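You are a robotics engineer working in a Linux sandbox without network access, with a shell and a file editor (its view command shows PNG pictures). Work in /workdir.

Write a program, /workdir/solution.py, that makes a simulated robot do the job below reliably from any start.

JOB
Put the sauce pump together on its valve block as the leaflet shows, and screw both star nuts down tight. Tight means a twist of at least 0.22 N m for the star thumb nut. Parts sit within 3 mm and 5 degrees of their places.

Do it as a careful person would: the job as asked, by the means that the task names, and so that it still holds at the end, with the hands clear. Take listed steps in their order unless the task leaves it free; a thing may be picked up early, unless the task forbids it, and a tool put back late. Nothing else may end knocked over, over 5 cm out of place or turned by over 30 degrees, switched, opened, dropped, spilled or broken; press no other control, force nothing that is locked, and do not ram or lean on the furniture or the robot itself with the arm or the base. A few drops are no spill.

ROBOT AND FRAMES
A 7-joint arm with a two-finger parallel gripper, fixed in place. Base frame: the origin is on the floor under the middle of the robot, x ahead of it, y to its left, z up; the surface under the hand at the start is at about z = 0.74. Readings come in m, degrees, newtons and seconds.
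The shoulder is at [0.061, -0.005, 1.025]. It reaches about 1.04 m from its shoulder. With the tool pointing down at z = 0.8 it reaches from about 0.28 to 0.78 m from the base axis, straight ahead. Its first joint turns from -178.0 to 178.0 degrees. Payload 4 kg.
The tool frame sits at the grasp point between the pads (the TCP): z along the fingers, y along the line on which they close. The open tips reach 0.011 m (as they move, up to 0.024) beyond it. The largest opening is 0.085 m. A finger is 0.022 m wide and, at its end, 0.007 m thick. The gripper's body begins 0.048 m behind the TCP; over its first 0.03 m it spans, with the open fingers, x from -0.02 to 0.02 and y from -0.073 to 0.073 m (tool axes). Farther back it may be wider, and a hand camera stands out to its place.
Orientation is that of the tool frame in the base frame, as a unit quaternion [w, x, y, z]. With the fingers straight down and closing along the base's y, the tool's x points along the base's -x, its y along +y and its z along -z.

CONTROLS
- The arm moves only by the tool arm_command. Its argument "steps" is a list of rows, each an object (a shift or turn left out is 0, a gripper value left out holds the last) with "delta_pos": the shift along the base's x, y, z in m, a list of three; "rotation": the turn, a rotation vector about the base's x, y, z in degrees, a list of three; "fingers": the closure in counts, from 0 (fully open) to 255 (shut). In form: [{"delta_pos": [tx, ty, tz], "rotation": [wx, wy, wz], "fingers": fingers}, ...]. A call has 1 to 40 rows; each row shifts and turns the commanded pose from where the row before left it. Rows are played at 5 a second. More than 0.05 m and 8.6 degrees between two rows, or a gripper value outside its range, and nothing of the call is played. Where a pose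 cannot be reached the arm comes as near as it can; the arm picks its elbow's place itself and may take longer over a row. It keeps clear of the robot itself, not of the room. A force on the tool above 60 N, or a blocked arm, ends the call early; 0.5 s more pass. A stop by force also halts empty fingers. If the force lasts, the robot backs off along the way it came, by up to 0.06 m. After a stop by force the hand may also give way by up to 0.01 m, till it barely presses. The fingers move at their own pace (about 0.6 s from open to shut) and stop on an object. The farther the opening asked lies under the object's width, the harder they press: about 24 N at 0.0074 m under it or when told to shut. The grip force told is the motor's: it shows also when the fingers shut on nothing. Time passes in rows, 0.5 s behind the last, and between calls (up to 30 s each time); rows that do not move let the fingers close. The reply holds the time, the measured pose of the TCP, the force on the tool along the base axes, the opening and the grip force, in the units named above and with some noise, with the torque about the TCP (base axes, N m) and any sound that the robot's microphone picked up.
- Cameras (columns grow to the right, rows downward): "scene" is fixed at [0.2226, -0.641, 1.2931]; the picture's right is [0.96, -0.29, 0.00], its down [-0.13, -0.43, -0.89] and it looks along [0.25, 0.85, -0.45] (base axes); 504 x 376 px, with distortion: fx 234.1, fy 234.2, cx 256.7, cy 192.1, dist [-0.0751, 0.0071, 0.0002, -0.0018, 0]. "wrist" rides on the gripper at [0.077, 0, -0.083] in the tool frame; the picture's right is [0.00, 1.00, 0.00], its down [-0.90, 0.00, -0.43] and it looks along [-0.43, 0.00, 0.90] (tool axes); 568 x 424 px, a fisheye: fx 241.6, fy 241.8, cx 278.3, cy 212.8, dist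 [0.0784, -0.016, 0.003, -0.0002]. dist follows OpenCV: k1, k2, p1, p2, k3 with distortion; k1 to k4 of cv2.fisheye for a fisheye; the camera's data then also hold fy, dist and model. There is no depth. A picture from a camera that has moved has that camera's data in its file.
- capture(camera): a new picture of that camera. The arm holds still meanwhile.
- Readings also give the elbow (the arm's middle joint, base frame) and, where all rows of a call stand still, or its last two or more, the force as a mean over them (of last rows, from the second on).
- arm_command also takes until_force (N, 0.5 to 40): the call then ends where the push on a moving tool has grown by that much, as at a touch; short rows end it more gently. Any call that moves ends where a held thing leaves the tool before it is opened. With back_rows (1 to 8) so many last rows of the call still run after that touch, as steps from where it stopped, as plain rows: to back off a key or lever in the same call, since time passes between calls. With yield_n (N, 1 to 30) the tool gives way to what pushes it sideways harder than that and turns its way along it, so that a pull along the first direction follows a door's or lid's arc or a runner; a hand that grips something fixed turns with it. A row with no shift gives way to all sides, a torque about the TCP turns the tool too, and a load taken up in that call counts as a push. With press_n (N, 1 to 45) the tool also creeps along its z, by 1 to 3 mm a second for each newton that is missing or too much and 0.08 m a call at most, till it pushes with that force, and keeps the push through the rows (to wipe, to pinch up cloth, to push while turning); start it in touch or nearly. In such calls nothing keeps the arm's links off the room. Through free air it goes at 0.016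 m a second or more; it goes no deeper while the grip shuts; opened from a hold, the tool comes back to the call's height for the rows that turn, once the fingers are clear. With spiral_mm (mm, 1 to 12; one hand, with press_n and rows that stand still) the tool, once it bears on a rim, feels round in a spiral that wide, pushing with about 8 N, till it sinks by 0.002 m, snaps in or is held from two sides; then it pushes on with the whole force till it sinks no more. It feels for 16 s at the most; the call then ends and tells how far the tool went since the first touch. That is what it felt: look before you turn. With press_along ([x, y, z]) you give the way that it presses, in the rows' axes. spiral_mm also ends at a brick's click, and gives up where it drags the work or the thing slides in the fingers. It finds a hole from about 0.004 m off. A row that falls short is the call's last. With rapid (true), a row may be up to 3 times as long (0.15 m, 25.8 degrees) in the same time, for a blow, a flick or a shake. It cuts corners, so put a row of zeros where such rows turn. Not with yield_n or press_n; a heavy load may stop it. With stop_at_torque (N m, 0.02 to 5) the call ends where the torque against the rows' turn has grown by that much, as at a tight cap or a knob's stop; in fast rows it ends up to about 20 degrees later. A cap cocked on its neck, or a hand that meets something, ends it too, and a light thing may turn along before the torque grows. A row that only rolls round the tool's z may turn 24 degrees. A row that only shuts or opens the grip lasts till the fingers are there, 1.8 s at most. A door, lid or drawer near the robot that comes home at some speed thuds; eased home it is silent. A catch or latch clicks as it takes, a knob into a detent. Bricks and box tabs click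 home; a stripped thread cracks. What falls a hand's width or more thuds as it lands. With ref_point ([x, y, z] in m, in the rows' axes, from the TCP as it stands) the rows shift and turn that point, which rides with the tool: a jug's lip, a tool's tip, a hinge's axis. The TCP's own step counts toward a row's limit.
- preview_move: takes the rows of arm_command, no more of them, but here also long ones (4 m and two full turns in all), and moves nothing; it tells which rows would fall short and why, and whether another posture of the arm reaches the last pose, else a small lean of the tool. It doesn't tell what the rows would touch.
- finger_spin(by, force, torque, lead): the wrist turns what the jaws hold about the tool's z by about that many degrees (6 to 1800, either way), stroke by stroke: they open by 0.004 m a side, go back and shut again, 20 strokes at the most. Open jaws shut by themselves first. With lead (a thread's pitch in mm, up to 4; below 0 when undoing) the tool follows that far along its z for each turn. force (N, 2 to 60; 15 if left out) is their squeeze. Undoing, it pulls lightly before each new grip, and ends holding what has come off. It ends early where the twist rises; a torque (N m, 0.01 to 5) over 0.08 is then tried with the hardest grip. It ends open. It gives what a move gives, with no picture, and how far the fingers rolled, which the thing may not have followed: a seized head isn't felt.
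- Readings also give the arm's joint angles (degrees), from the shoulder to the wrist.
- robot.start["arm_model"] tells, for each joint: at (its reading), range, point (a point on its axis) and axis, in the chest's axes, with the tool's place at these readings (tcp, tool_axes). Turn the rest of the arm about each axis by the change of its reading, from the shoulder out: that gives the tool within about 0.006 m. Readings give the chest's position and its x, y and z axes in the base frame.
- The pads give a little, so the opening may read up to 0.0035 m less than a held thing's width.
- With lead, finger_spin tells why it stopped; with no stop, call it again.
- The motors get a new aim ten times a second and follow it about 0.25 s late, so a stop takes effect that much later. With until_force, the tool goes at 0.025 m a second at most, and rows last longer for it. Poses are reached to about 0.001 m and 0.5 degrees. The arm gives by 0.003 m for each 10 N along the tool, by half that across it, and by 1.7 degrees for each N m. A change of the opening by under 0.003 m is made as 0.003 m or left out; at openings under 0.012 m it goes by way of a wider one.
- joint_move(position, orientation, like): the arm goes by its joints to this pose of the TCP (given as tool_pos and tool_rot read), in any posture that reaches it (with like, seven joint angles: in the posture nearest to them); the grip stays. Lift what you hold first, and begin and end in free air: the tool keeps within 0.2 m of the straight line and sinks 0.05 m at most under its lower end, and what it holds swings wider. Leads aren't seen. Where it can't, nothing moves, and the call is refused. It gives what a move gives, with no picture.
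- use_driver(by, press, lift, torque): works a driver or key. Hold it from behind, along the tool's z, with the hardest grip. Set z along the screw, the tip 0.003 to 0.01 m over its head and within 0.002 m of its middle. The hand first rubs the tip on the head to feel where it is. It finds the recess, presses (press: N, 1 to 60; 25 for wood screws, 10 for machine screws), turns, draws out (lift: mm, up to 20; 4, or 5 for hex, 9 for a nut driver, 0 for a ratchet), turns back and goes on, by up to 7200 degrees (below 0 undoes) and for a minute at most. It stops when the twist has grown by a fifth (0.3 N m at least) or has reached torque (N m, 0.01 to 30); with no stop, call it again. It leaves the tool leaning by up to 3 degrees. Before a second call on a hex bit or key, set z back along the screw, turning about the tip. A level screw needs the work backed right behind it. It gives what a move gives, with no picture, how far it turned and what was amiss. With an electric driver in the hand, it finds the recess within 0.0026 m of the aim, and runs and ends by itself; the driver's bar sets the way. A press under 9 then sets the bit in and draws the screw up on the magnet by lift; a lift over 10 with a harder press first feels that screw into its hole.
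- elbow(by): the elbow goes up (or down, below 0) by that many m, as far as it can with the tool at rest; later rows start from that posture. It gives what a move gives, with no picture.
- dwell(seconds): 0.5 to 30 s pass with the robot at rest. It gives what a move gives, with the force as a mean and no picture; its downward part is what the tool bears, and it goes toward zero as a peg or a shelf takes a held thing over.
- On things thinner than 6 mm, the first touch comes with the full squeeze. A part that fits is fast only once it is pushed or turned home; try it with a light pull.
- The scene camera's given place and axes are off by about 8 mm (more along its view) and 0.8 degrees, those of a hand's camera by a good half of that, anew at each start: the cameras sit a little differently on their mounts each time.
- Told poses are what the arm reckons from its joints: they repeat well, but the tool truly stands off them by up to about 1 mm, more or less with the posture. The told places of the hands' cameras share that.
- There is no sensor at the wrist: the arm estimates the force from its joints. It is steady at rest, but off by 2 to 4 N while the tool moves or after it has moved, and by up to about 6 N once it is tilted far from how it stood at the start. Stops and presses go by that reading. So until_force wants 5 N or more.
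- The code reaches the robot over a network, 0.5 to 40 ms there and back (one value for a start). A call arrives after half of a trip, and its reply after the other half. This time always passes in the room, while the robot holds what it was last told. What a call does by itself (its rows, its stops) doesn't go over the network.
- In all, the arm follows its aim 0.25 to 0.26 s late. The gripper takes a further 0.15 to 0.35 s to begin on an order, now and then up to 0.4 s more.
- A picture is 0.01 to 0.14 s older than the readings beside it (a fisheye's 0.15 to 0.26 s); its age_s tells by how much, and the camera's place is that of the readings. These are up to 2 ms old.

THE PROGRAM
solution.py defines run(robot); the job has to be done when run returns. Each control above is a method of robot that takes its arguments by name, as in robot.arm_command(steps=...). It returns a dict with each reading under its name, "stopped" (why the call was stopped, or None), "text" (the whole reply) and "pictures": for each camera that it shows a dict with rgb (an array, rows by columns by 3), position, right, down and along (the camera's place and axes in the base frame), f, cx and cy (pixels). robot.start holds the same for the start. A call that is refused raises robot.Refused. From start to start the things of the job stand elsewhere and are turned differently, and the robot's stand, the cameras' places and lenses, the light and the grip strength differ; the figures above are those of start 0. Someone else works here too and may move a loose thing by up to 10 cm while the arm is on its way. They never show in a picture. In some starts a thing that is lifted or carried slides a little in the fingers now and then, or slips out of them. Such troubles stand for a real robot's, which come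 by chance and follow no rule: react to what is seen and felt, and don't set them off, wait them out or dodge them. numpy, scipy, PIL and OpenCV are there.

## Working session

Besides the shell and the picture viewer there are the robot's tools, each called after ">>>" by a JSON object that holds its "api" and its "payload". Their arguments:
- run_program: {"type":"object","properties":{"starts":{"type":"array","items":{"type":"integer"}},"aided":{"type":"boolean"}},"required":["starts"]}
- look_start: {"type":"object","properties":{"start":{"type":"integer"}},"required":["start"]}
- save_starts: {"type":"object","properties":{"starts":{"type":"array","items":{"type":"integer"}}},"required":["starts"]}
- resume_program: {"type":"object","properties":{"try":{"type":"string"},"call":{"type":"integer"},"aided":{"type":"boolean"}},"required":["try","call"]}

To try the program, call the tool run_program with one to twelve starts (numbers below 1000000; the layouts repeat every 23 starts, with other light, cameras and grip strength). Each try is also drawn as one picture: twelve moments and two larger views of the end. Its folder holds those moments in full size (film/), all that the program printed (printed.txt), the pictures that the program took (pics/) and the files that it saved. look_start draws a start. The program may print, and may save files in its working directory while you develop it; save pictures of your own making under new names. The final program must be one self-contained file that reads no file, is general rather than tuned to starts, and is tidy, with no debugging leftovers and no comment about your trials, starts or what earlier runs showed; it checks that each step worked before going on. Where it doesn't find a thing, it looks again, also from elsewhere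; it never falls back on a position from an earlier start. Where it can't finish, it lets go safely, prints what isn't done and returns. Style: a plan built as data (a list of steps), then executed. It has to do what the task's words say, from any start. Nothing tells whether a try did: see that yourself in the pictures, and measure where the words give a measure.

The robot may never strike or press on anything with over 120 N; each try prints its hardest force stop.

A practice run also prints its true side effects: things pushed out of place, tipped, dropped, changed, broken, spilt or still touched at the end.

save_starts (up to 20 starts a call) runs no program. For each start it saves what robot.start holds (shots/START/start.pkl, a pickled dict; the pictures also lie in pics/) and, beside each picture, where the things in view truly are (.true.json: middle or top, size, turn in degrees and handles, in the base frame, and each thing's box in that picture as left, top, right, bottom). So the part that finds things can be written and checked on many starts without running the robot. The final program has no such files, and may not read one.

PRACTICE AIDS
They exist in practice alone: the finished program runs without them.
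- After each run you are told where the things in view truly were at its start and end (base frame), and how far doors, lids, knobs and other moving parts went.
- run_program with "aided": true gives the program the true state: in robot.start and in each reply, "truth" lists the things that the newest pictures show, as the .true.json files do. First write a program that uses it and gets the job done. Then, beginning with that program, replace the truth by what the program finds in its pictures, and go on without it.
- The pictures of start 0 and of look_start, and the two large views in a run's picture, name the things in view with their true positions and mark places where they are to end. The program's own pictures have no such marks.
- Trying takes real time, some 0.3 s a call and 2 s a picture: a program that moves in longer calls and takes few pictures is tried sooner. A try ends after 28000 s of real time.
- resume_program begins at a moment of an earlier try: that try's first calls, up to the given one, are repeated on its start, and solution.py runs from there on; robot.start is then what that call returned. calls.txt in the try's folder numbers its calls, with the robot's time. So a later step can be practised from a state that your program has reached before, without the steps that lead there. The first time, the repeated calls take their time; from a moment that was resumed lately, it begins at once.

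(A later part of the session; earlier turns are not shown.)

View /workdir/view/m0.png

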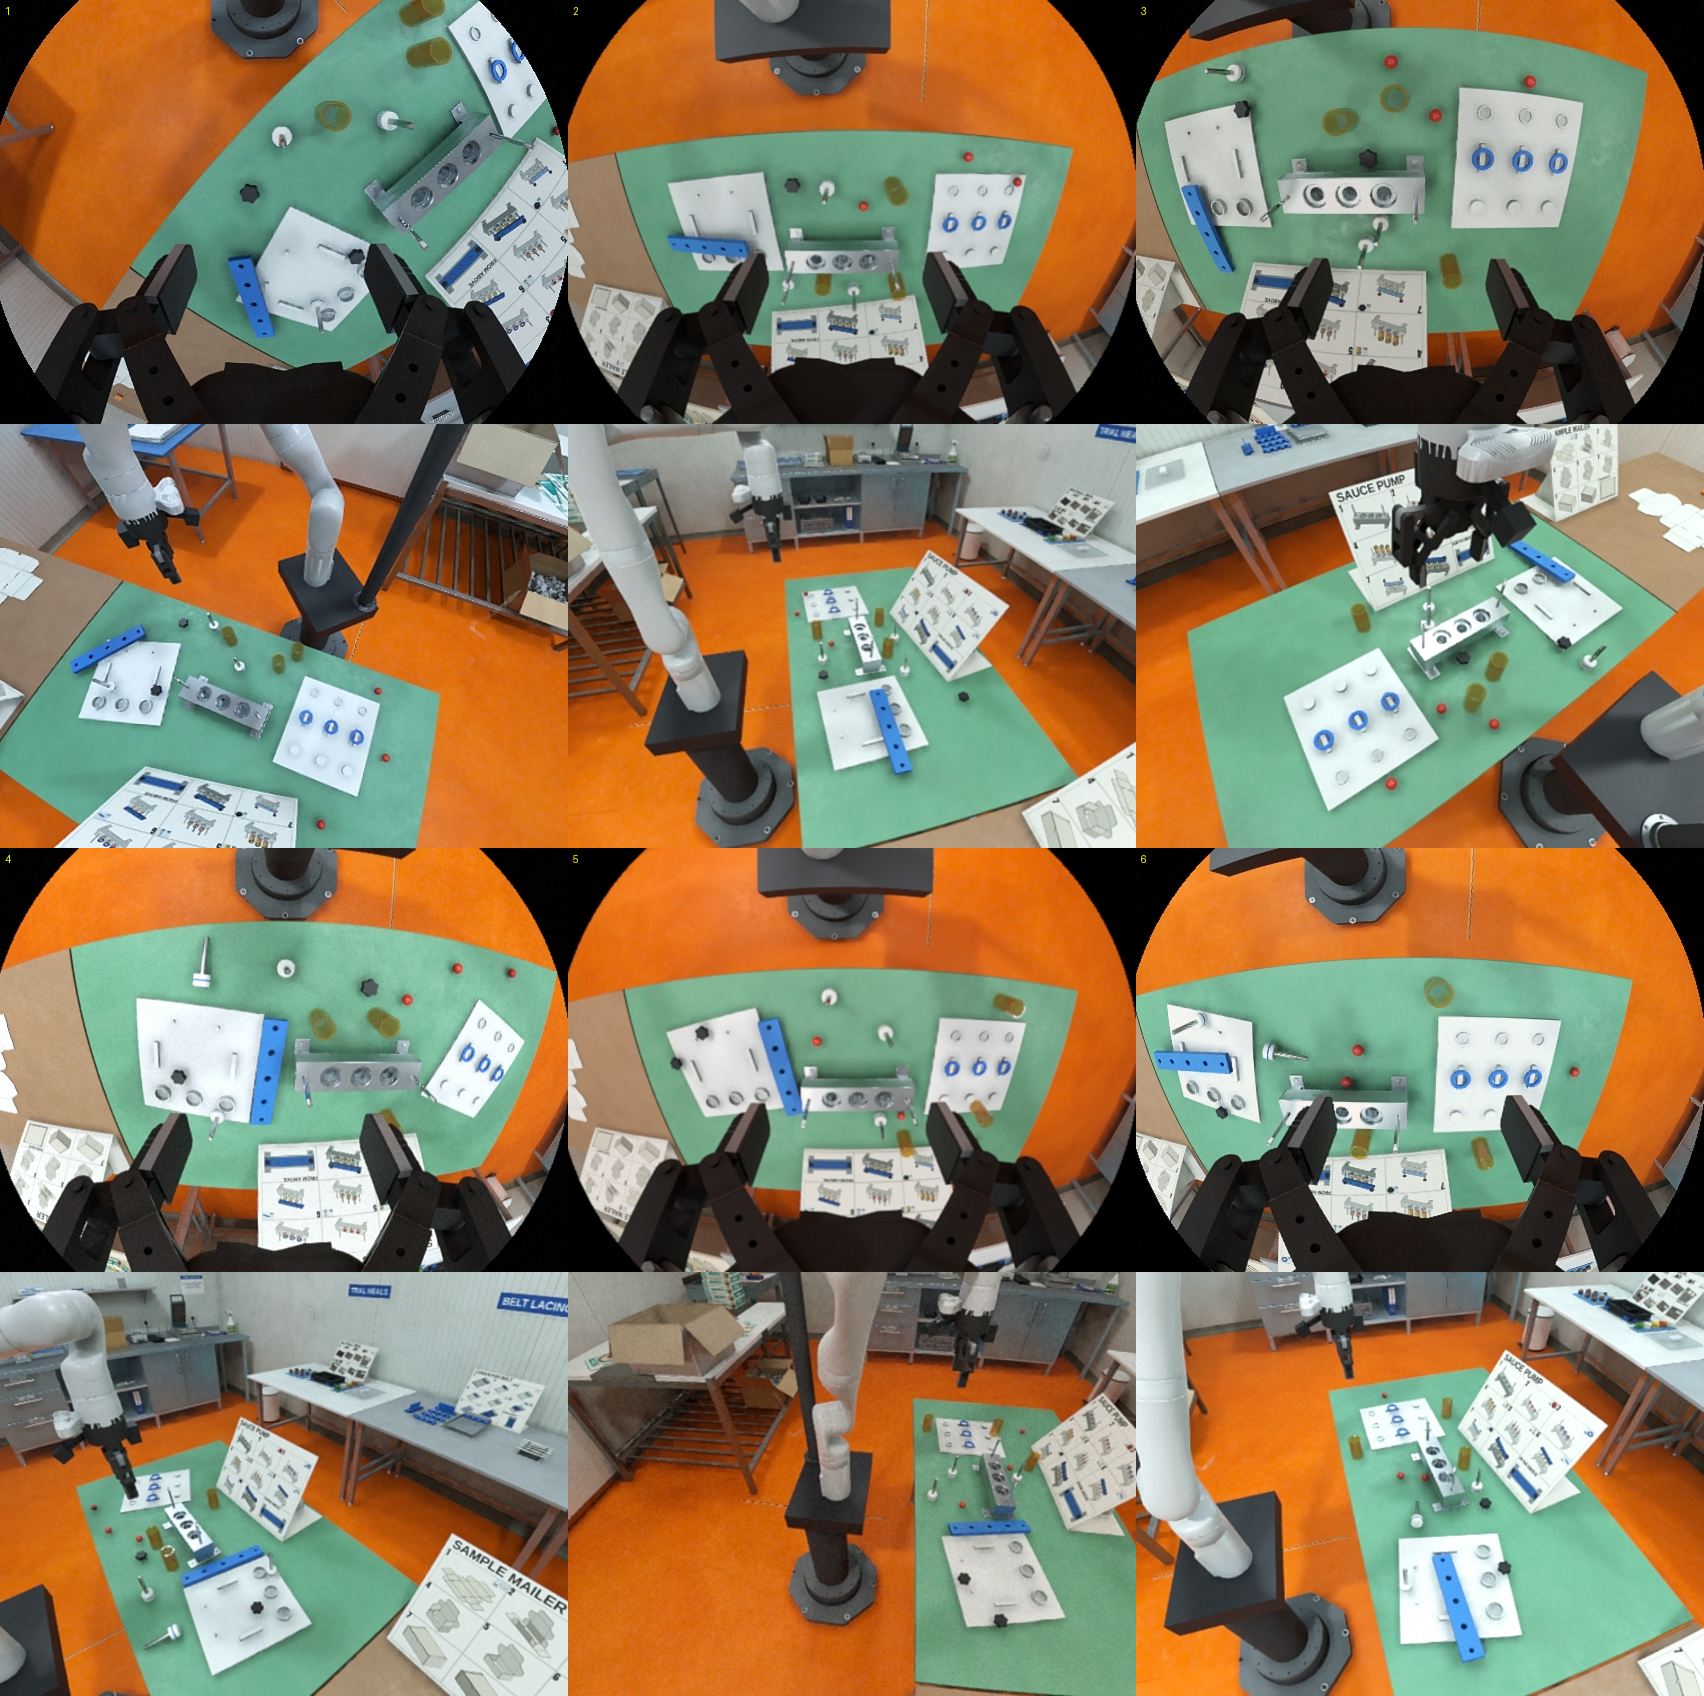

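View /workdir/view/m1.png

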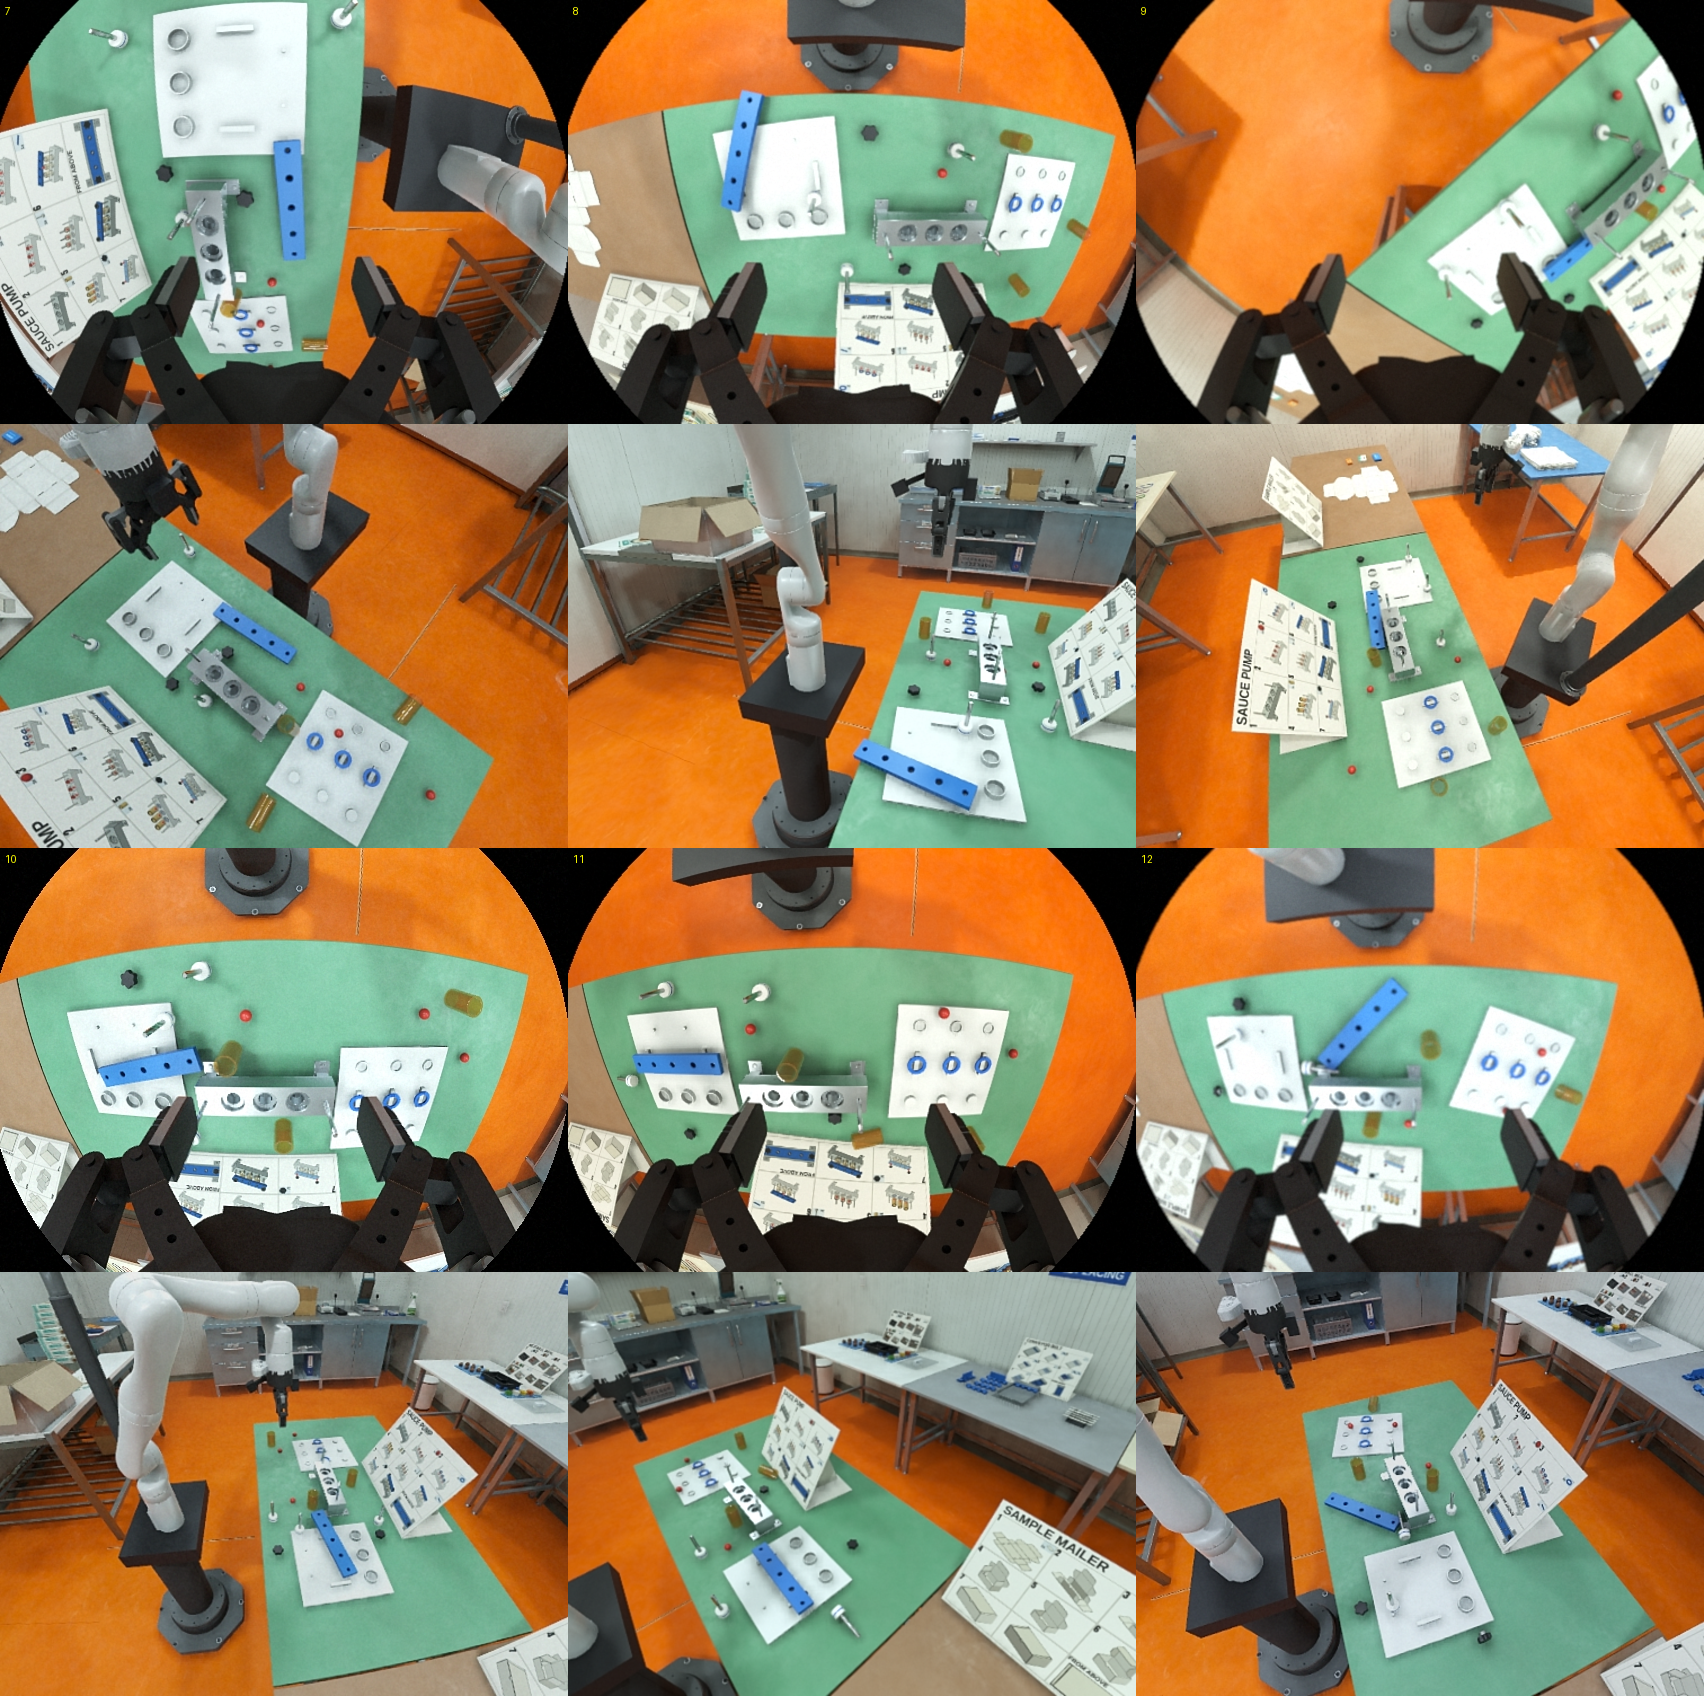

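View /workdir/view/m2.png

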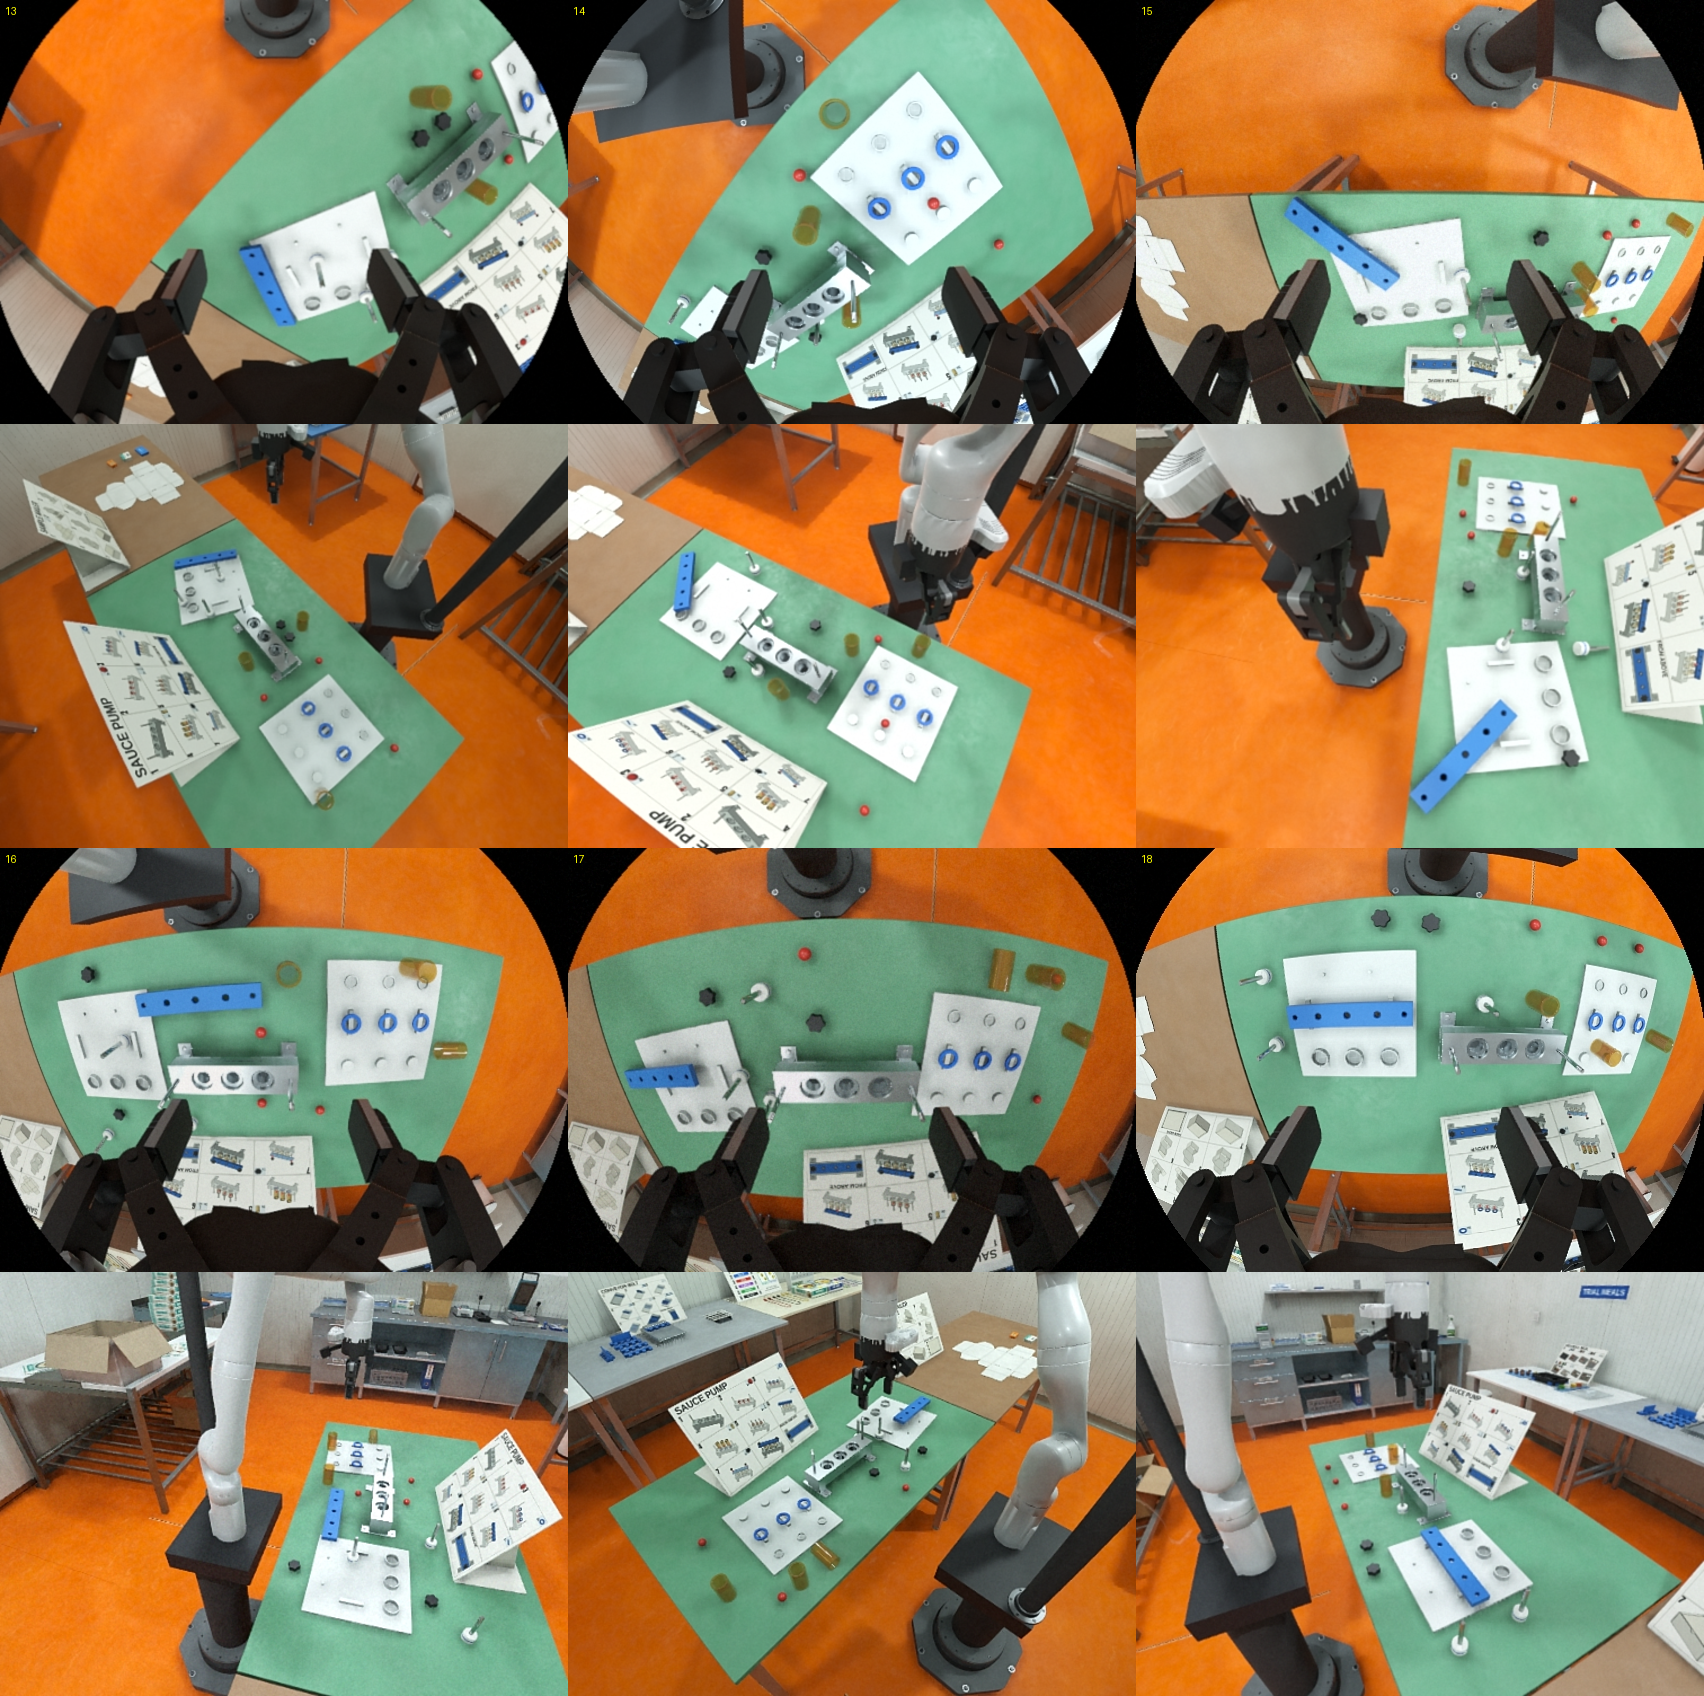

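View /workdir/view/m3.png

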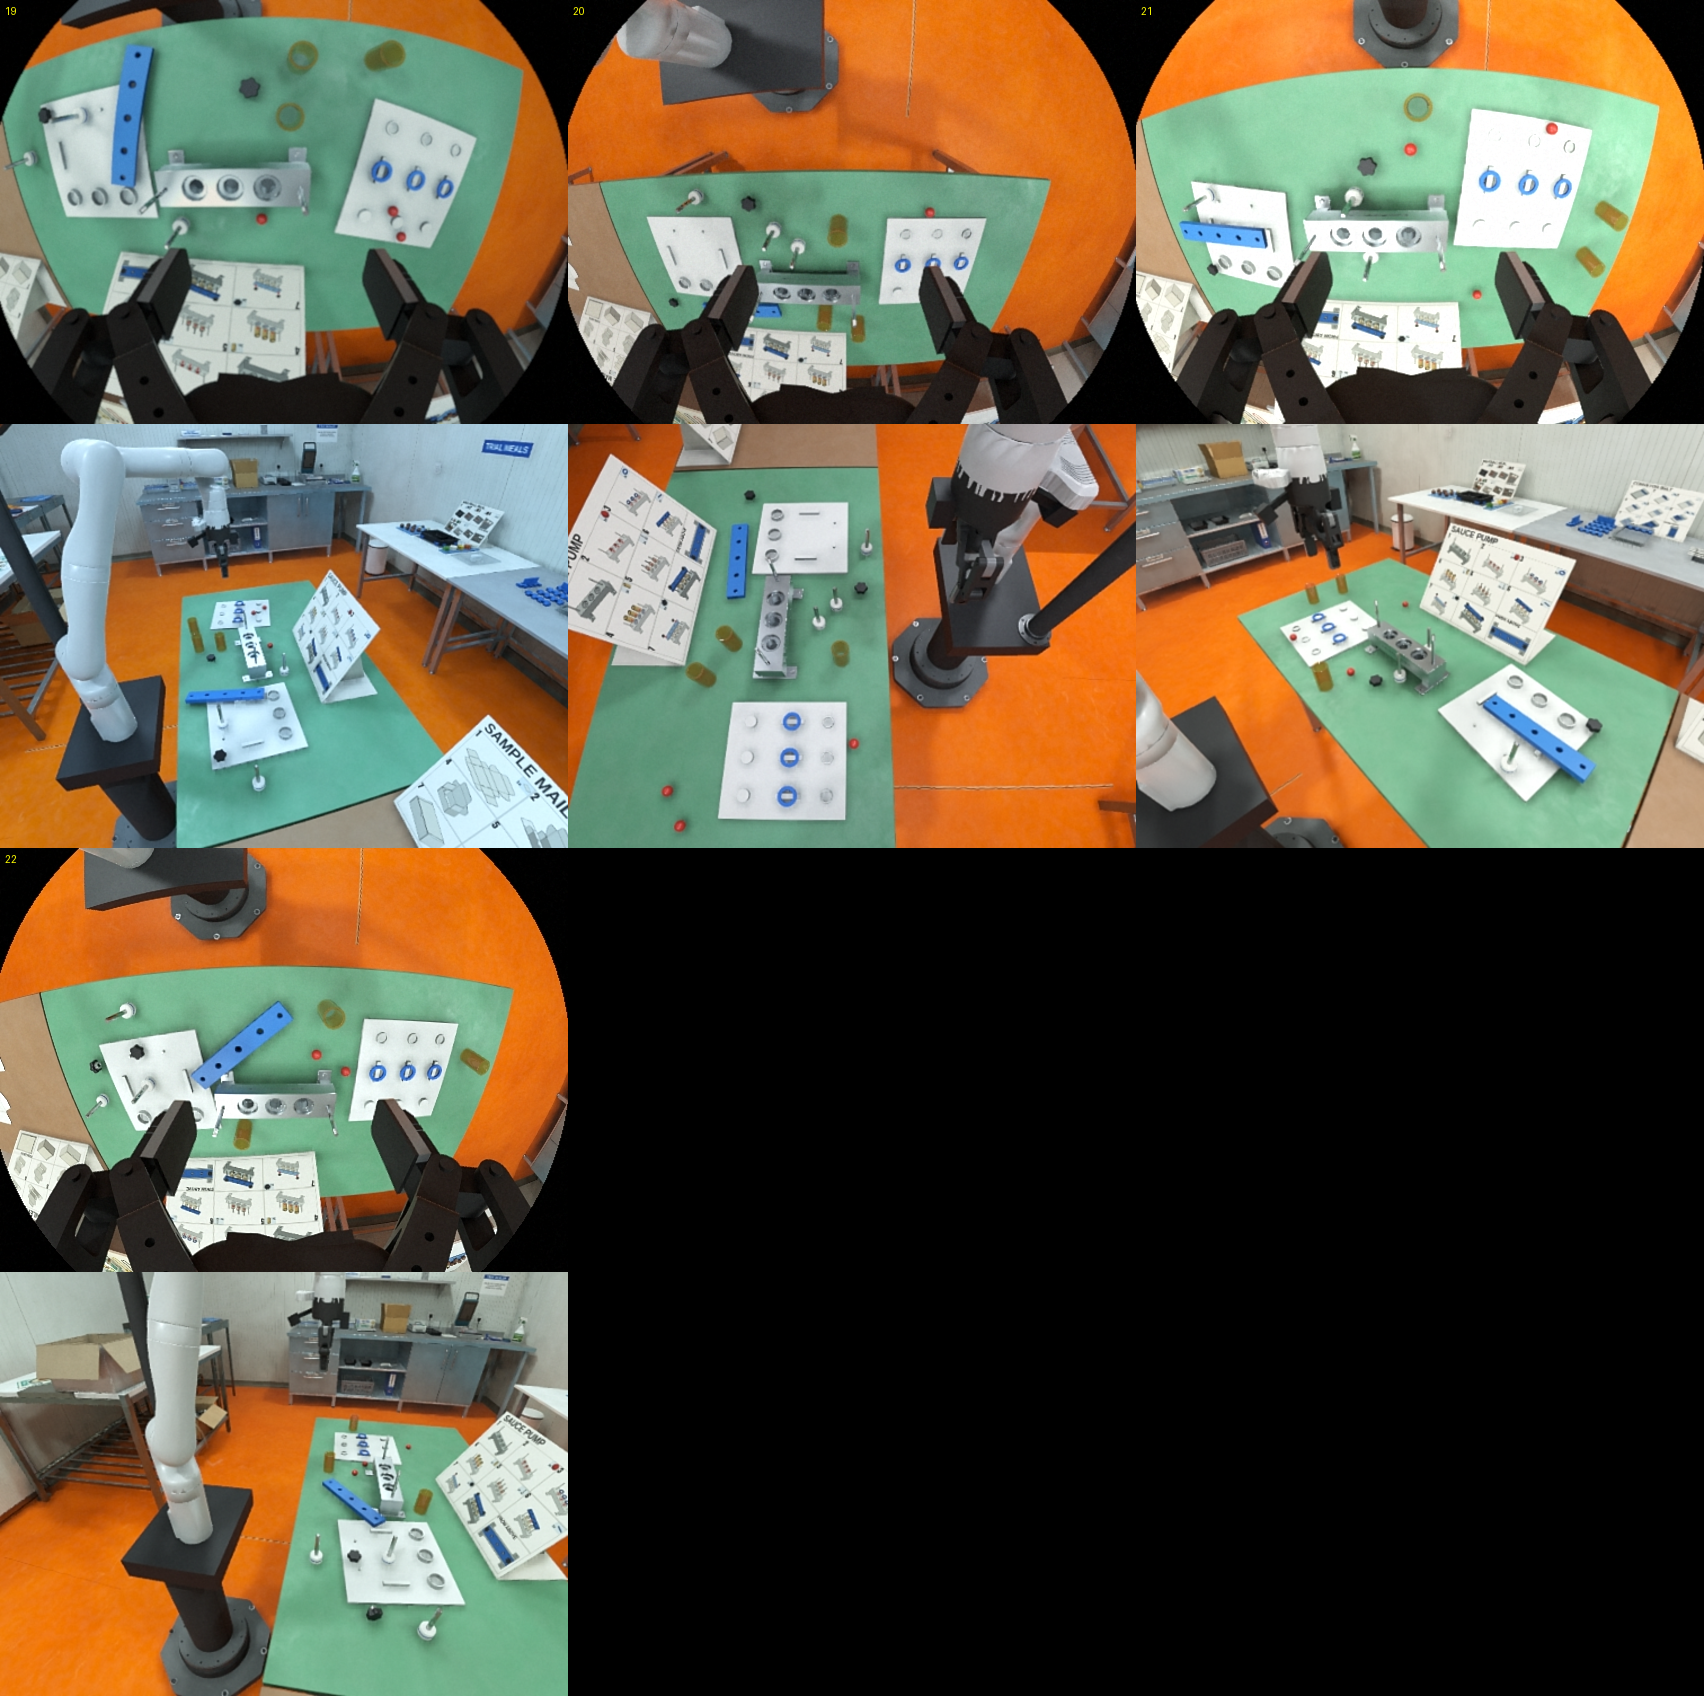

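```bash
cd /workdir; python3 -c "
import json,pickle,collections,math
ab={'valve ball':'B','seal ring':'R','pump cylinder':'C','piston':'P','yoke bar':'Y','star thumb nut':'N'}
keys=set()
for s in range(23):
    T={}
    for c in ['wrist','scene']:
        d=json.load(open(f'/workdir/shots/{s}/pics/000_{c}.true.json'))
        for t in d['things']: T[(t['name'],tuple(t['centre']))]=t; keys|=set(t)
    out=[]
    for k in sorted(T):
        t=T[k]
        if k[0] not in ab: continue
        c=t['centre']
        r=math.hypot(c[0]-.06,c[1])
        odd= t['tilt']!=0 or k[0]=='yoke bar' or r>0.74 or r<0.28
        if odd: out.append('%s(%.2f,%.2f,%.3f r%.2f t%d z%s)'%(ab[k[0]],*c,r,t['tilt'],'%.3f-%.3f'%tuple(t['foot_top_z'])))
    print(s,' '.join(out))
print(keys)
"
```

```text
0 P(0.81,-0.12,0.784 r0.76 t0 z0.740-0.829) R(0.62,0.51,0.760 r0.76 t0 z0.758-0.763) Y(0.53,-0.19,0.765 r0.50 t0 z0.758-0.772)
1 P(0.82,0.14,0.792 r0.78 t0 z0.748-0.837) B(0.39,0.70,0.751 r0.78 t0 z0.740-0.762) Y(0.82,0.00,0.755 r0.76 t0 z0.748-0.762)
2 N(0.85,-0.17,0.750 r0.80 t0 z0.740-0.760) Y(0.58,-0.23,0.765 r0.57 t10 z0.743-0.786)
3 P(0.27,0.00,0.784 r0.21 t0 z0.740-0.829) N(0.34,0.02,0.758 r0.28 t0 z0.748-0.768) Y(0.60,-0.17,0.762 r0.56 t7 z0.740-0.783)
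4 P(0.39,-0.17,0.751 r0.37 t99 z0.727-0.776) R(0.62,0.54,0.760 r0.78 t0 z0.758-0.763) Y(0.62,-0.06,0.751 r0.57 t10 z0.740-0.762)
5 Y(0.55,-0.10,0.752 r0.50 t11 z0.740-0.763)
6 P(0.54,0.01,0.751 r0.48 t99 z0.727-0.776) C(0.78,0.41,0.775 r0.83 t0 z0.740-0.810) B(0.59,0.60,0.751 r0.80 t0 z0.740-0.762) B(0.60,0.12,0.751 r0.56 t5 z0.739-0.763) Y(0.55,-0.27,0.763 r0.56 t4 z0.748-0.779)
7 C(0.37,-0.48,0.779 r0.57 t13 z0.739-0.818) C(0.44,-0.66,0.759 r0.76 t90 z0.735-0.783) C(0.58,-0.27,0.760 r0.58 t90 z0.732-0.788) B(0.72,-0.39,0.751 r0.77 t0 z0.740-0.762) Y(0.15,-0.35,0.751 r0.36 t2 z0.740-0.763)
8 C(0.56,0.67,0.775 r0.83 t0 z0.740-0.810) C(0.75,0.50,0.775 r0.85 t0 z0.740-0.810) Y(0.39,-0.23,0.762 r0.40 t10 z0.741-0.783)
9 N(0.83,0.30,0.750 r0.83 t0 z0.740-0.760) N(0.89,0.04,0.750 r0.84 t0 z0.740-0.760) B(0.41,0.71,0.751 r0.80 t0 z0.740-0.762) Y(0.64,0.28,0.759 r0.65 t6 z0.740-0.778)
10 R(0.68,0.41,0.760 r0.74 t0 z0.758-0.763) Y(0.60,-0.17,0.764 r0.57 t4 z0.748-0.779)
11 P(0.60,-0.39,0.751 r0.66 t99 z0.727-0.776) C(0.74,0.26,0.760 r0.72 t90 z0.738-0.782) C(0.74,0.52,0.775 r0.86 t0 z0.740-0.810) Y(0.54,-0.18,0.765 r0.51 t0 z0.758-0.772)
12 P(0.50,-0.04,0.758 r0.44 t86 z0.734-0.782) C(0.57,0.59,0.759 r0.78 t90 z0.735-0.783) N(0.57,-0.39,0.755 r0.64 t90 z0.733-0.776) Y(0.40,0.06,0.747 r0.35 t0 z0.740-0.754)
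13 P(0.83,0.21,0.792 r0.80 t0 z0.748-0.837) C(0.31,0.74,0.783 r0.78 t0 z0.748-0.818) Y(0.81,-0.01,0.753 r0.75 t9 z0.740-0.766)
14 B(0.41,0.71,0.751 r0.79 t0 z0.740-0.762) Y(0.80,-0.04,0.758 r0.74 t5 z0.740-0.775)
15 P(0.76,-0.23,0.751 r0.73 t99 z0.724-0.779) N(0.68,-0.48,0.758 r0.78 t0 z0.748-0.768) B(0.78,0.28,0.751 r0.77 t0 z0.740-0.762) Y(0.47,-0.49,0.758 r0.64 t5 z0.740-0.777)
16 C(0.45,0.69,0.759 r0.80 t90 z0.731-0.787) N(0.28,-0.09,0.750 r0.24 t0 z0.740-0.760) Y(0.35,0.15,0.751 r0.33 t2 z0.740-0.763)
17 C(0.39,0.39,0.759 r0.51 t90 z0.735-0.783) C(0.50,0.62,0.775 r0.76 t0 z0.740-0.810) B(0.67,0.58,0.751 r0.85 t0 z0.740-0.762) Y(0.60,-0.30,0.765 r0.62 t9 z0.740-0.789)
18 N(0.33,-0.07,0.750 r0.28 t0 z0.740-0.760) Y(0.49,-0.23,0.765 r0.49 t0 z0.758-0.772)
19 R(0.50,0.63,0.760 r0.77 t0 z0.758-0.763) B(0.61,0.55,0.759 r0.78 t0 z0.748-0.770) Y(0.38,0.04,0.760 r0.32 t13 z0.741-0.779)
20 C(0.75,0.29,0.775 r0.75 t0 z0.740-0.810) B(0.76,0.61,0.751 r0.93 t0 z0.740-0.762) B(0.80,0.54,0.751 r0.92 t0 z0.740-0.762) Y(0.73,-0.05,0.747 r0.67 t0 z0.740-0.754)
21 C(0.69,0.44,0.775 r0.77 t0 z0.740-0.810) N(0.73,-0.50,0.758 r0.84 t0 z0.748-0.768) B(0.79,0.18,0.751 r0.75 t0 z0.740-0.762) Y(0.62,-0.41,0.763 r0.70 t4 z0.748-0.779)
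22 C(0.51,0.75,0.775 r0.87 t0 z0.740-0.810) R(0.54,0.57,0.760 r0.75 t0 z0.758-0.763) R(0.54,0.65,0.760 r0.81 t0 z0.758-0.763) N(0.53,-0.17,0.755 r0.50 t90 z0.740-0.769) Y(0.49,0.20,0.752 r0.47 t2 z0.740-0.763)
{'centre', 'yaw', 'size', 'foot_top_z', 'name', 'box', 'tilt'}
```

```bash
cd /workdir; cat > dev/base.py <<'EOF'
import numpy as np, cv2, math, time, pickle
from scipy.spatial.transform import Rotation as Rot
from PIL import Image

def quat_R(q):
    return Rot.from_quat([q[1], q[2], q[3], q[0]]).as_matrix()
def rv(v):
    return Rot.from_rotvec(np.radians(np.asarray(v, float))).as_matrix()
DOWN = np.diag([-1.0, 1.0, -1.0])
def down(yaw=0.0, pitch=0.0):
    return rv([0, 0, yaw]) @ rv([0, -pitch, 0]) @ DOWN

class Arm:
    def __init__(s, robot):
        s.r = robot; s.take(robot.start); s.n = 0
    def take(s, rep):
        s.rep = rep; s.p = np.array(rep['tool_pos']); s.R = quat_R(rep['tool_rot']); return rep
    def rows(s, p, R, step=0.045, turn=8.0, p0=None, R0=None):
        p0 = s.p if p0 is None else p0; R0 = s.R if R0 is None else R0
        d = np.asarray(p) - p0; w = np.degrees(Rot.from_matrix(R @ R0.T).as_rotvec())
        n = max(1, math.ceil(np.linalg.norm(d) / step), math.ceil(np.linalg.norm(w) / turn))
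        return [{'delta_pos': (d / n).tolist(), 'rotation': (w / n).tolist()} for _ in range(n)]
    def go(s, p, R=None, fingers=None, step=0.045, quiet=False, **kw):
        R = s.R if R is None else R
        rows = s.rows(p, R, step)
        if fingers is not None: rows[0]['fingers'] = fingers
        while rows:
            t = time.time()
            rep = s.take(s.r.arm_command(steps=rows[:40], **kw)); rows = rows[40:]
            if rep['stopped']: break
        if not quiet: print('go', np.round(p, 4), '->', s.p, 'angerr %.2f' % np.degrees(Rot.from_matrix(R @ s.R.T).magnitude()), 'F', rep['ft_force'], 'open', rep['opening'], rep['stopped'], list(rep.get('pictures', {})))
        return rep
    def grip(s, f):
        rep = s.take(s.r.arm_command(steps=[{'fingers': f}]))
        print('grip', f, rep['opening'], rep['grip_force'], s.p, rep['ft_force'])
        return rep
    def snap(s, name, cam='wrist'):
        rep = s.r.capture(camera=cam)
        pic = rep['pictures'][cam]
        pickle.dump({'pic': pic, 'p': s.p, 'R': s.R, 'truth': rep.get('truth'), 'opening': s.rep['opening']}, open(name + '.pkl', 'wb'))
        return rep
EOF
cat dev/base.py > solution.py; cat >> solution.py <<'EOF'

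def run(robot):
    a = Arm(robot)
    print(robot.start.keys())
    rep = a.go([0.62, 0.08, 1.05], down(0, 30))
    print(rep['text']); print(rep.keys())
    r = a.snap('leaf0'); print(r['text']); print(r.keys())
    a.go([0.76, 0.08, 1.08], down(0, 30)); a.snap('leaf1')
    a.go([0.78, 0.17, 1.07], down(0, 30)); a.snap('leaf2')
    a.go([0.78, 0.0, 1.07], down(0, 30)); a.snap('leaf3')
    a.go([0.76, 0.15, 0.97], down(0, 30)); a.snap('leaf4')
    a.go([0.76, 0.0, 0.97], down(0, 30)); a.snap('leaf5')
    a.go([0.64, 0.13, 0.96], down(0, 0)); a.snap('blk0')
    a.go([0.66, 0.13, 0.87], down(0, 0)); a.snap('blk1')
    a.go([0.66, 0.13, 0.83], down(0, 0)); a.snap('blk2')
    a.go([0.62, 0.13, 0.83], down(0, 0)); a.snap('blk3')
    a.go([0.62, 0.13, 1.0], down(0, 0))
    for f in [50, 100, 150, 200, 220, 255, 0]:
        a.grip(f); a.snap('f%d' % f)
    print(robot.preview_move(steps=[{'delta_pos':[0.3,0,-0.2]}]))
    a.go([0.62, 0.43, 1.0], down(0, 0))
    a.go([0.62, 0.43, 0.82], down(0, 0)); a.snap('ring0')
    a.go([0.62, 0.43, 1.0], down(0, 0))
EOF
```

```text
(no output)
```

>>> {"api": "run_program", "payload": {"starts": [0], "aided": true}}

```text
start 0: the program ran to its end; ended at 26 s after 40 calls; force stops 0; side effects: none; picture: runs/003_start0/film.png
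truly, at the start (base frame, m): valve ball middle [0.419, 0.414, 0.751], turned 83.0 degrees; seal ring middle [0.621, 0.507, 0.76], turned 86.0 degrees; pump cylinder middle [0.43, 0.256, 0.775], turned -104.0 degrees; piston middle [0.481, -0.001, 0.784], turned 176.0 degrees; valve ball middle [0.494, 0.343, 0.759], turned 117.0 degrees; seal ring middle [0.616, 0.432, 0.76], turned 86.0 degrees; pump cylinder middle [0.515, 0.204, 0.775], turned -122.0 degrees; piston middle [0.531, 0.076, 0.784], turned -159.0 degrees; seal ring middle [0.612, 0.357, 0.76], turned 86.0 degrees; pump cylinder middle [0.746, 0.242, 0.775], turned 21.0 degrees; piston middle [0.813, -0.115, 0.784], turned -96.0 degrees; yoke bar middle [0.527, -0.19, 0.765], turned -88.0 degrees; star thumb nut middle [0.729, -0.056, 0.75], turned 40.0 degrees; star thumb nut middle [0.431, -0.32, 0.758], turned -137.0 degrees; piston drain board middle [0.542, -0.189, 0.75], turned -88.0 degrees
truly, at the end (base frame, m): valve ball middle [0.419, 0.414, 0.751], turned 83.0 degrees; seal ring middle [0.621, 0.507, 0.76], turned 86.0 degrees; pump cylinder middle [0.43, 0.256, 0.775], turned -104.0 degrees; piston middle [0.481, -0.001, 0.784], turned 176.0 degrees; valve ball middle [0.494, 0.343, 0.759], turned 117.0 degrees; seal ring middle [0.616, 0.432, 0.76], turned 86.0 degrees; pump cylinder middle [0.515, 0.204, 0.775], turned -122.0 degrees; piston middle [0.531, 0.076, 0.784], turned -159.0 degrees; valve ball middle [0.757, 0.164, 0.751], turned 42.0 degrees; seal ring middle [0.612, 0.357, 0.76], turned 86.0 degrees; pump cylinder middle [0.746, 0.242, 0.775], turned 21.0 degrees; piston middle [0.813, -0.115, 0.784], turned -96.0 degrees; yoke bar middle [0.527, -0.19, 0.765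], turned -88.0 degrees; star thumb nut middle [0.729, -0.056, 0.75], turned 40.0 degrees; star thumb nut middle [0.431, -0.32, 0.758], turned -137.0 degrees; seal drain board middle [0.628, 0.431, 0.749], turned -94.0 degrees
 [0.022, 0.022, 0.022], 'yaw': 83.0, 'tilt': 0, 'foot_top_z': [0.74, 0.762]}, {'name': 'seal ring', 'centre': [0.621, 0.507, 0.76], 'size': [0.039, 0.039, 0.005], 'yaw': 86.0, 'tilt': 0, 'foot_top_z': [0.758, 0.763]}, {'name': 'pump cylinder', 'centre': [0.43, 0.256, 0.775], 'size': [0.04, 0.04, 0.07], 'yaw': -104.0, 'tilt': 0, 'foot_top_z': [0.74, 0.81]}, {'name': 'piston', 'centre': [0.481, -0.001, 0.784], 'size': [0.031, 0.031, 0.089], 'yaw': 176.0, 'tilt': 0, 'foot_top_z': [0.74, 0.829]}, {'name': 'valve ball', 'centre': [0.494, 0.343, 0.759], 'size': [0.022, 0.022, 0.022], 'yaw': 117.0, 'tilt': 0, 'foot_top_z': [0.748, 0.77]}, {'name': 'seal ring', 'centre': [0.616, 0.432, 0.76], 'size': [0.039, 0.039, 0.005], 'yaw': 86.0, 'tilt': 0, 'foot_top_z': [0.758, 0.763]}, {'name': 'pump cylinder', 'centre': [0.515, 0.204, 0.775], 'size': [0.04, 0.04, 0.07], 'yaw': -122.0, 'tilt': 0, 'foot_top_z': [0.74, 0.81]}, {'name': 'piston', 'centre': [0.531, 0.076, 0.784], 'size': [0.031, 0.031, 0.089], 'yaw': -159.0, 'tilt': 0, 'foot_top_z': [0.74, 0.829]}, {'name': 'valve ball', 'centre': [0.757, 0.164, 0.751], 'size': [0.022, 0.022, 0.022], 'yaw': 42.0, 'tilt': 0, 'foot_top_z': [0.74, 0.762]}, {'name': 'seal ring', 'centre': [0.612, 0.357, 0.76], 'size': [0.039, 0.039, 0.005], 'yaw': 86.0, 'tilt': 0, 'foot_top_z': [0.758, 0.763]}, {'name': 'pump cylinder', 'centre': [0.746, 0.242, 0.775], 'size': [0.04, 0.04, 0.07], 'yaw': 21.0, 'tilt': 0, 'foot_top_z': [0.74, 0.81]}, {'name': 'piston', 'centre': [0.813, -0.115, 0.784], 'size': [0.031, 0.031, 0.089], 'yaw': -96.0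, 'tilt': 0, 'foot_top_z': [0.74, 0.829]}, {'name': 'yoke bar', 'centre': [0.527, -0.19, 0.765], 'size': [0.248, 0.046, 0.014], 'yaw': -88.0, 'tilt': 0, 'foot_top_z': [0.758, 0.772]}, {'name': 'star thumb nut', 'centre': [0.729, -0.056, 0.75], 'size': [0.034, 0.029, 0.02], 'yaw': 40.0, 'tilt': 0, 'foot_top_z': [0.74, 0.76]}, {'name': 'star thumb nut', 'centre': [0.431, -0.32, 0.758], 'size': [0.034, 0.029, 0.02], 'yaw': -137.0, 'tilt': 0, 'foot_top_z': [0.748, 0.768]}, {'name': 'leaflet', 'centre': [0.966, 0.04, 0.873], 'size': [0.42, 0.193, 0.265], 'yaw': -90.0, 'tilt': 0, 'foot_top_z': [0.74, 1.005]}], 'pictures': {}}
go [0.62 0.43 1.  ] -> [0.6194 0.2587 0.9996] angerr 0.28 F [-1.3, 1.2, -0.6] open 0.0847 None []
go [0.62 0.43 0.82] -> [0.6182 0.2659 0.9912] angerr 0.54 F [-1.0, 1.4, -0.5] open 0.0847 None []
go [0.62 0.43 1.  ] -> [0.618  0.2693 0.9908] angerr 0.60 F [-0.4, 1.2, -0.3] open 0.0847 None []
```

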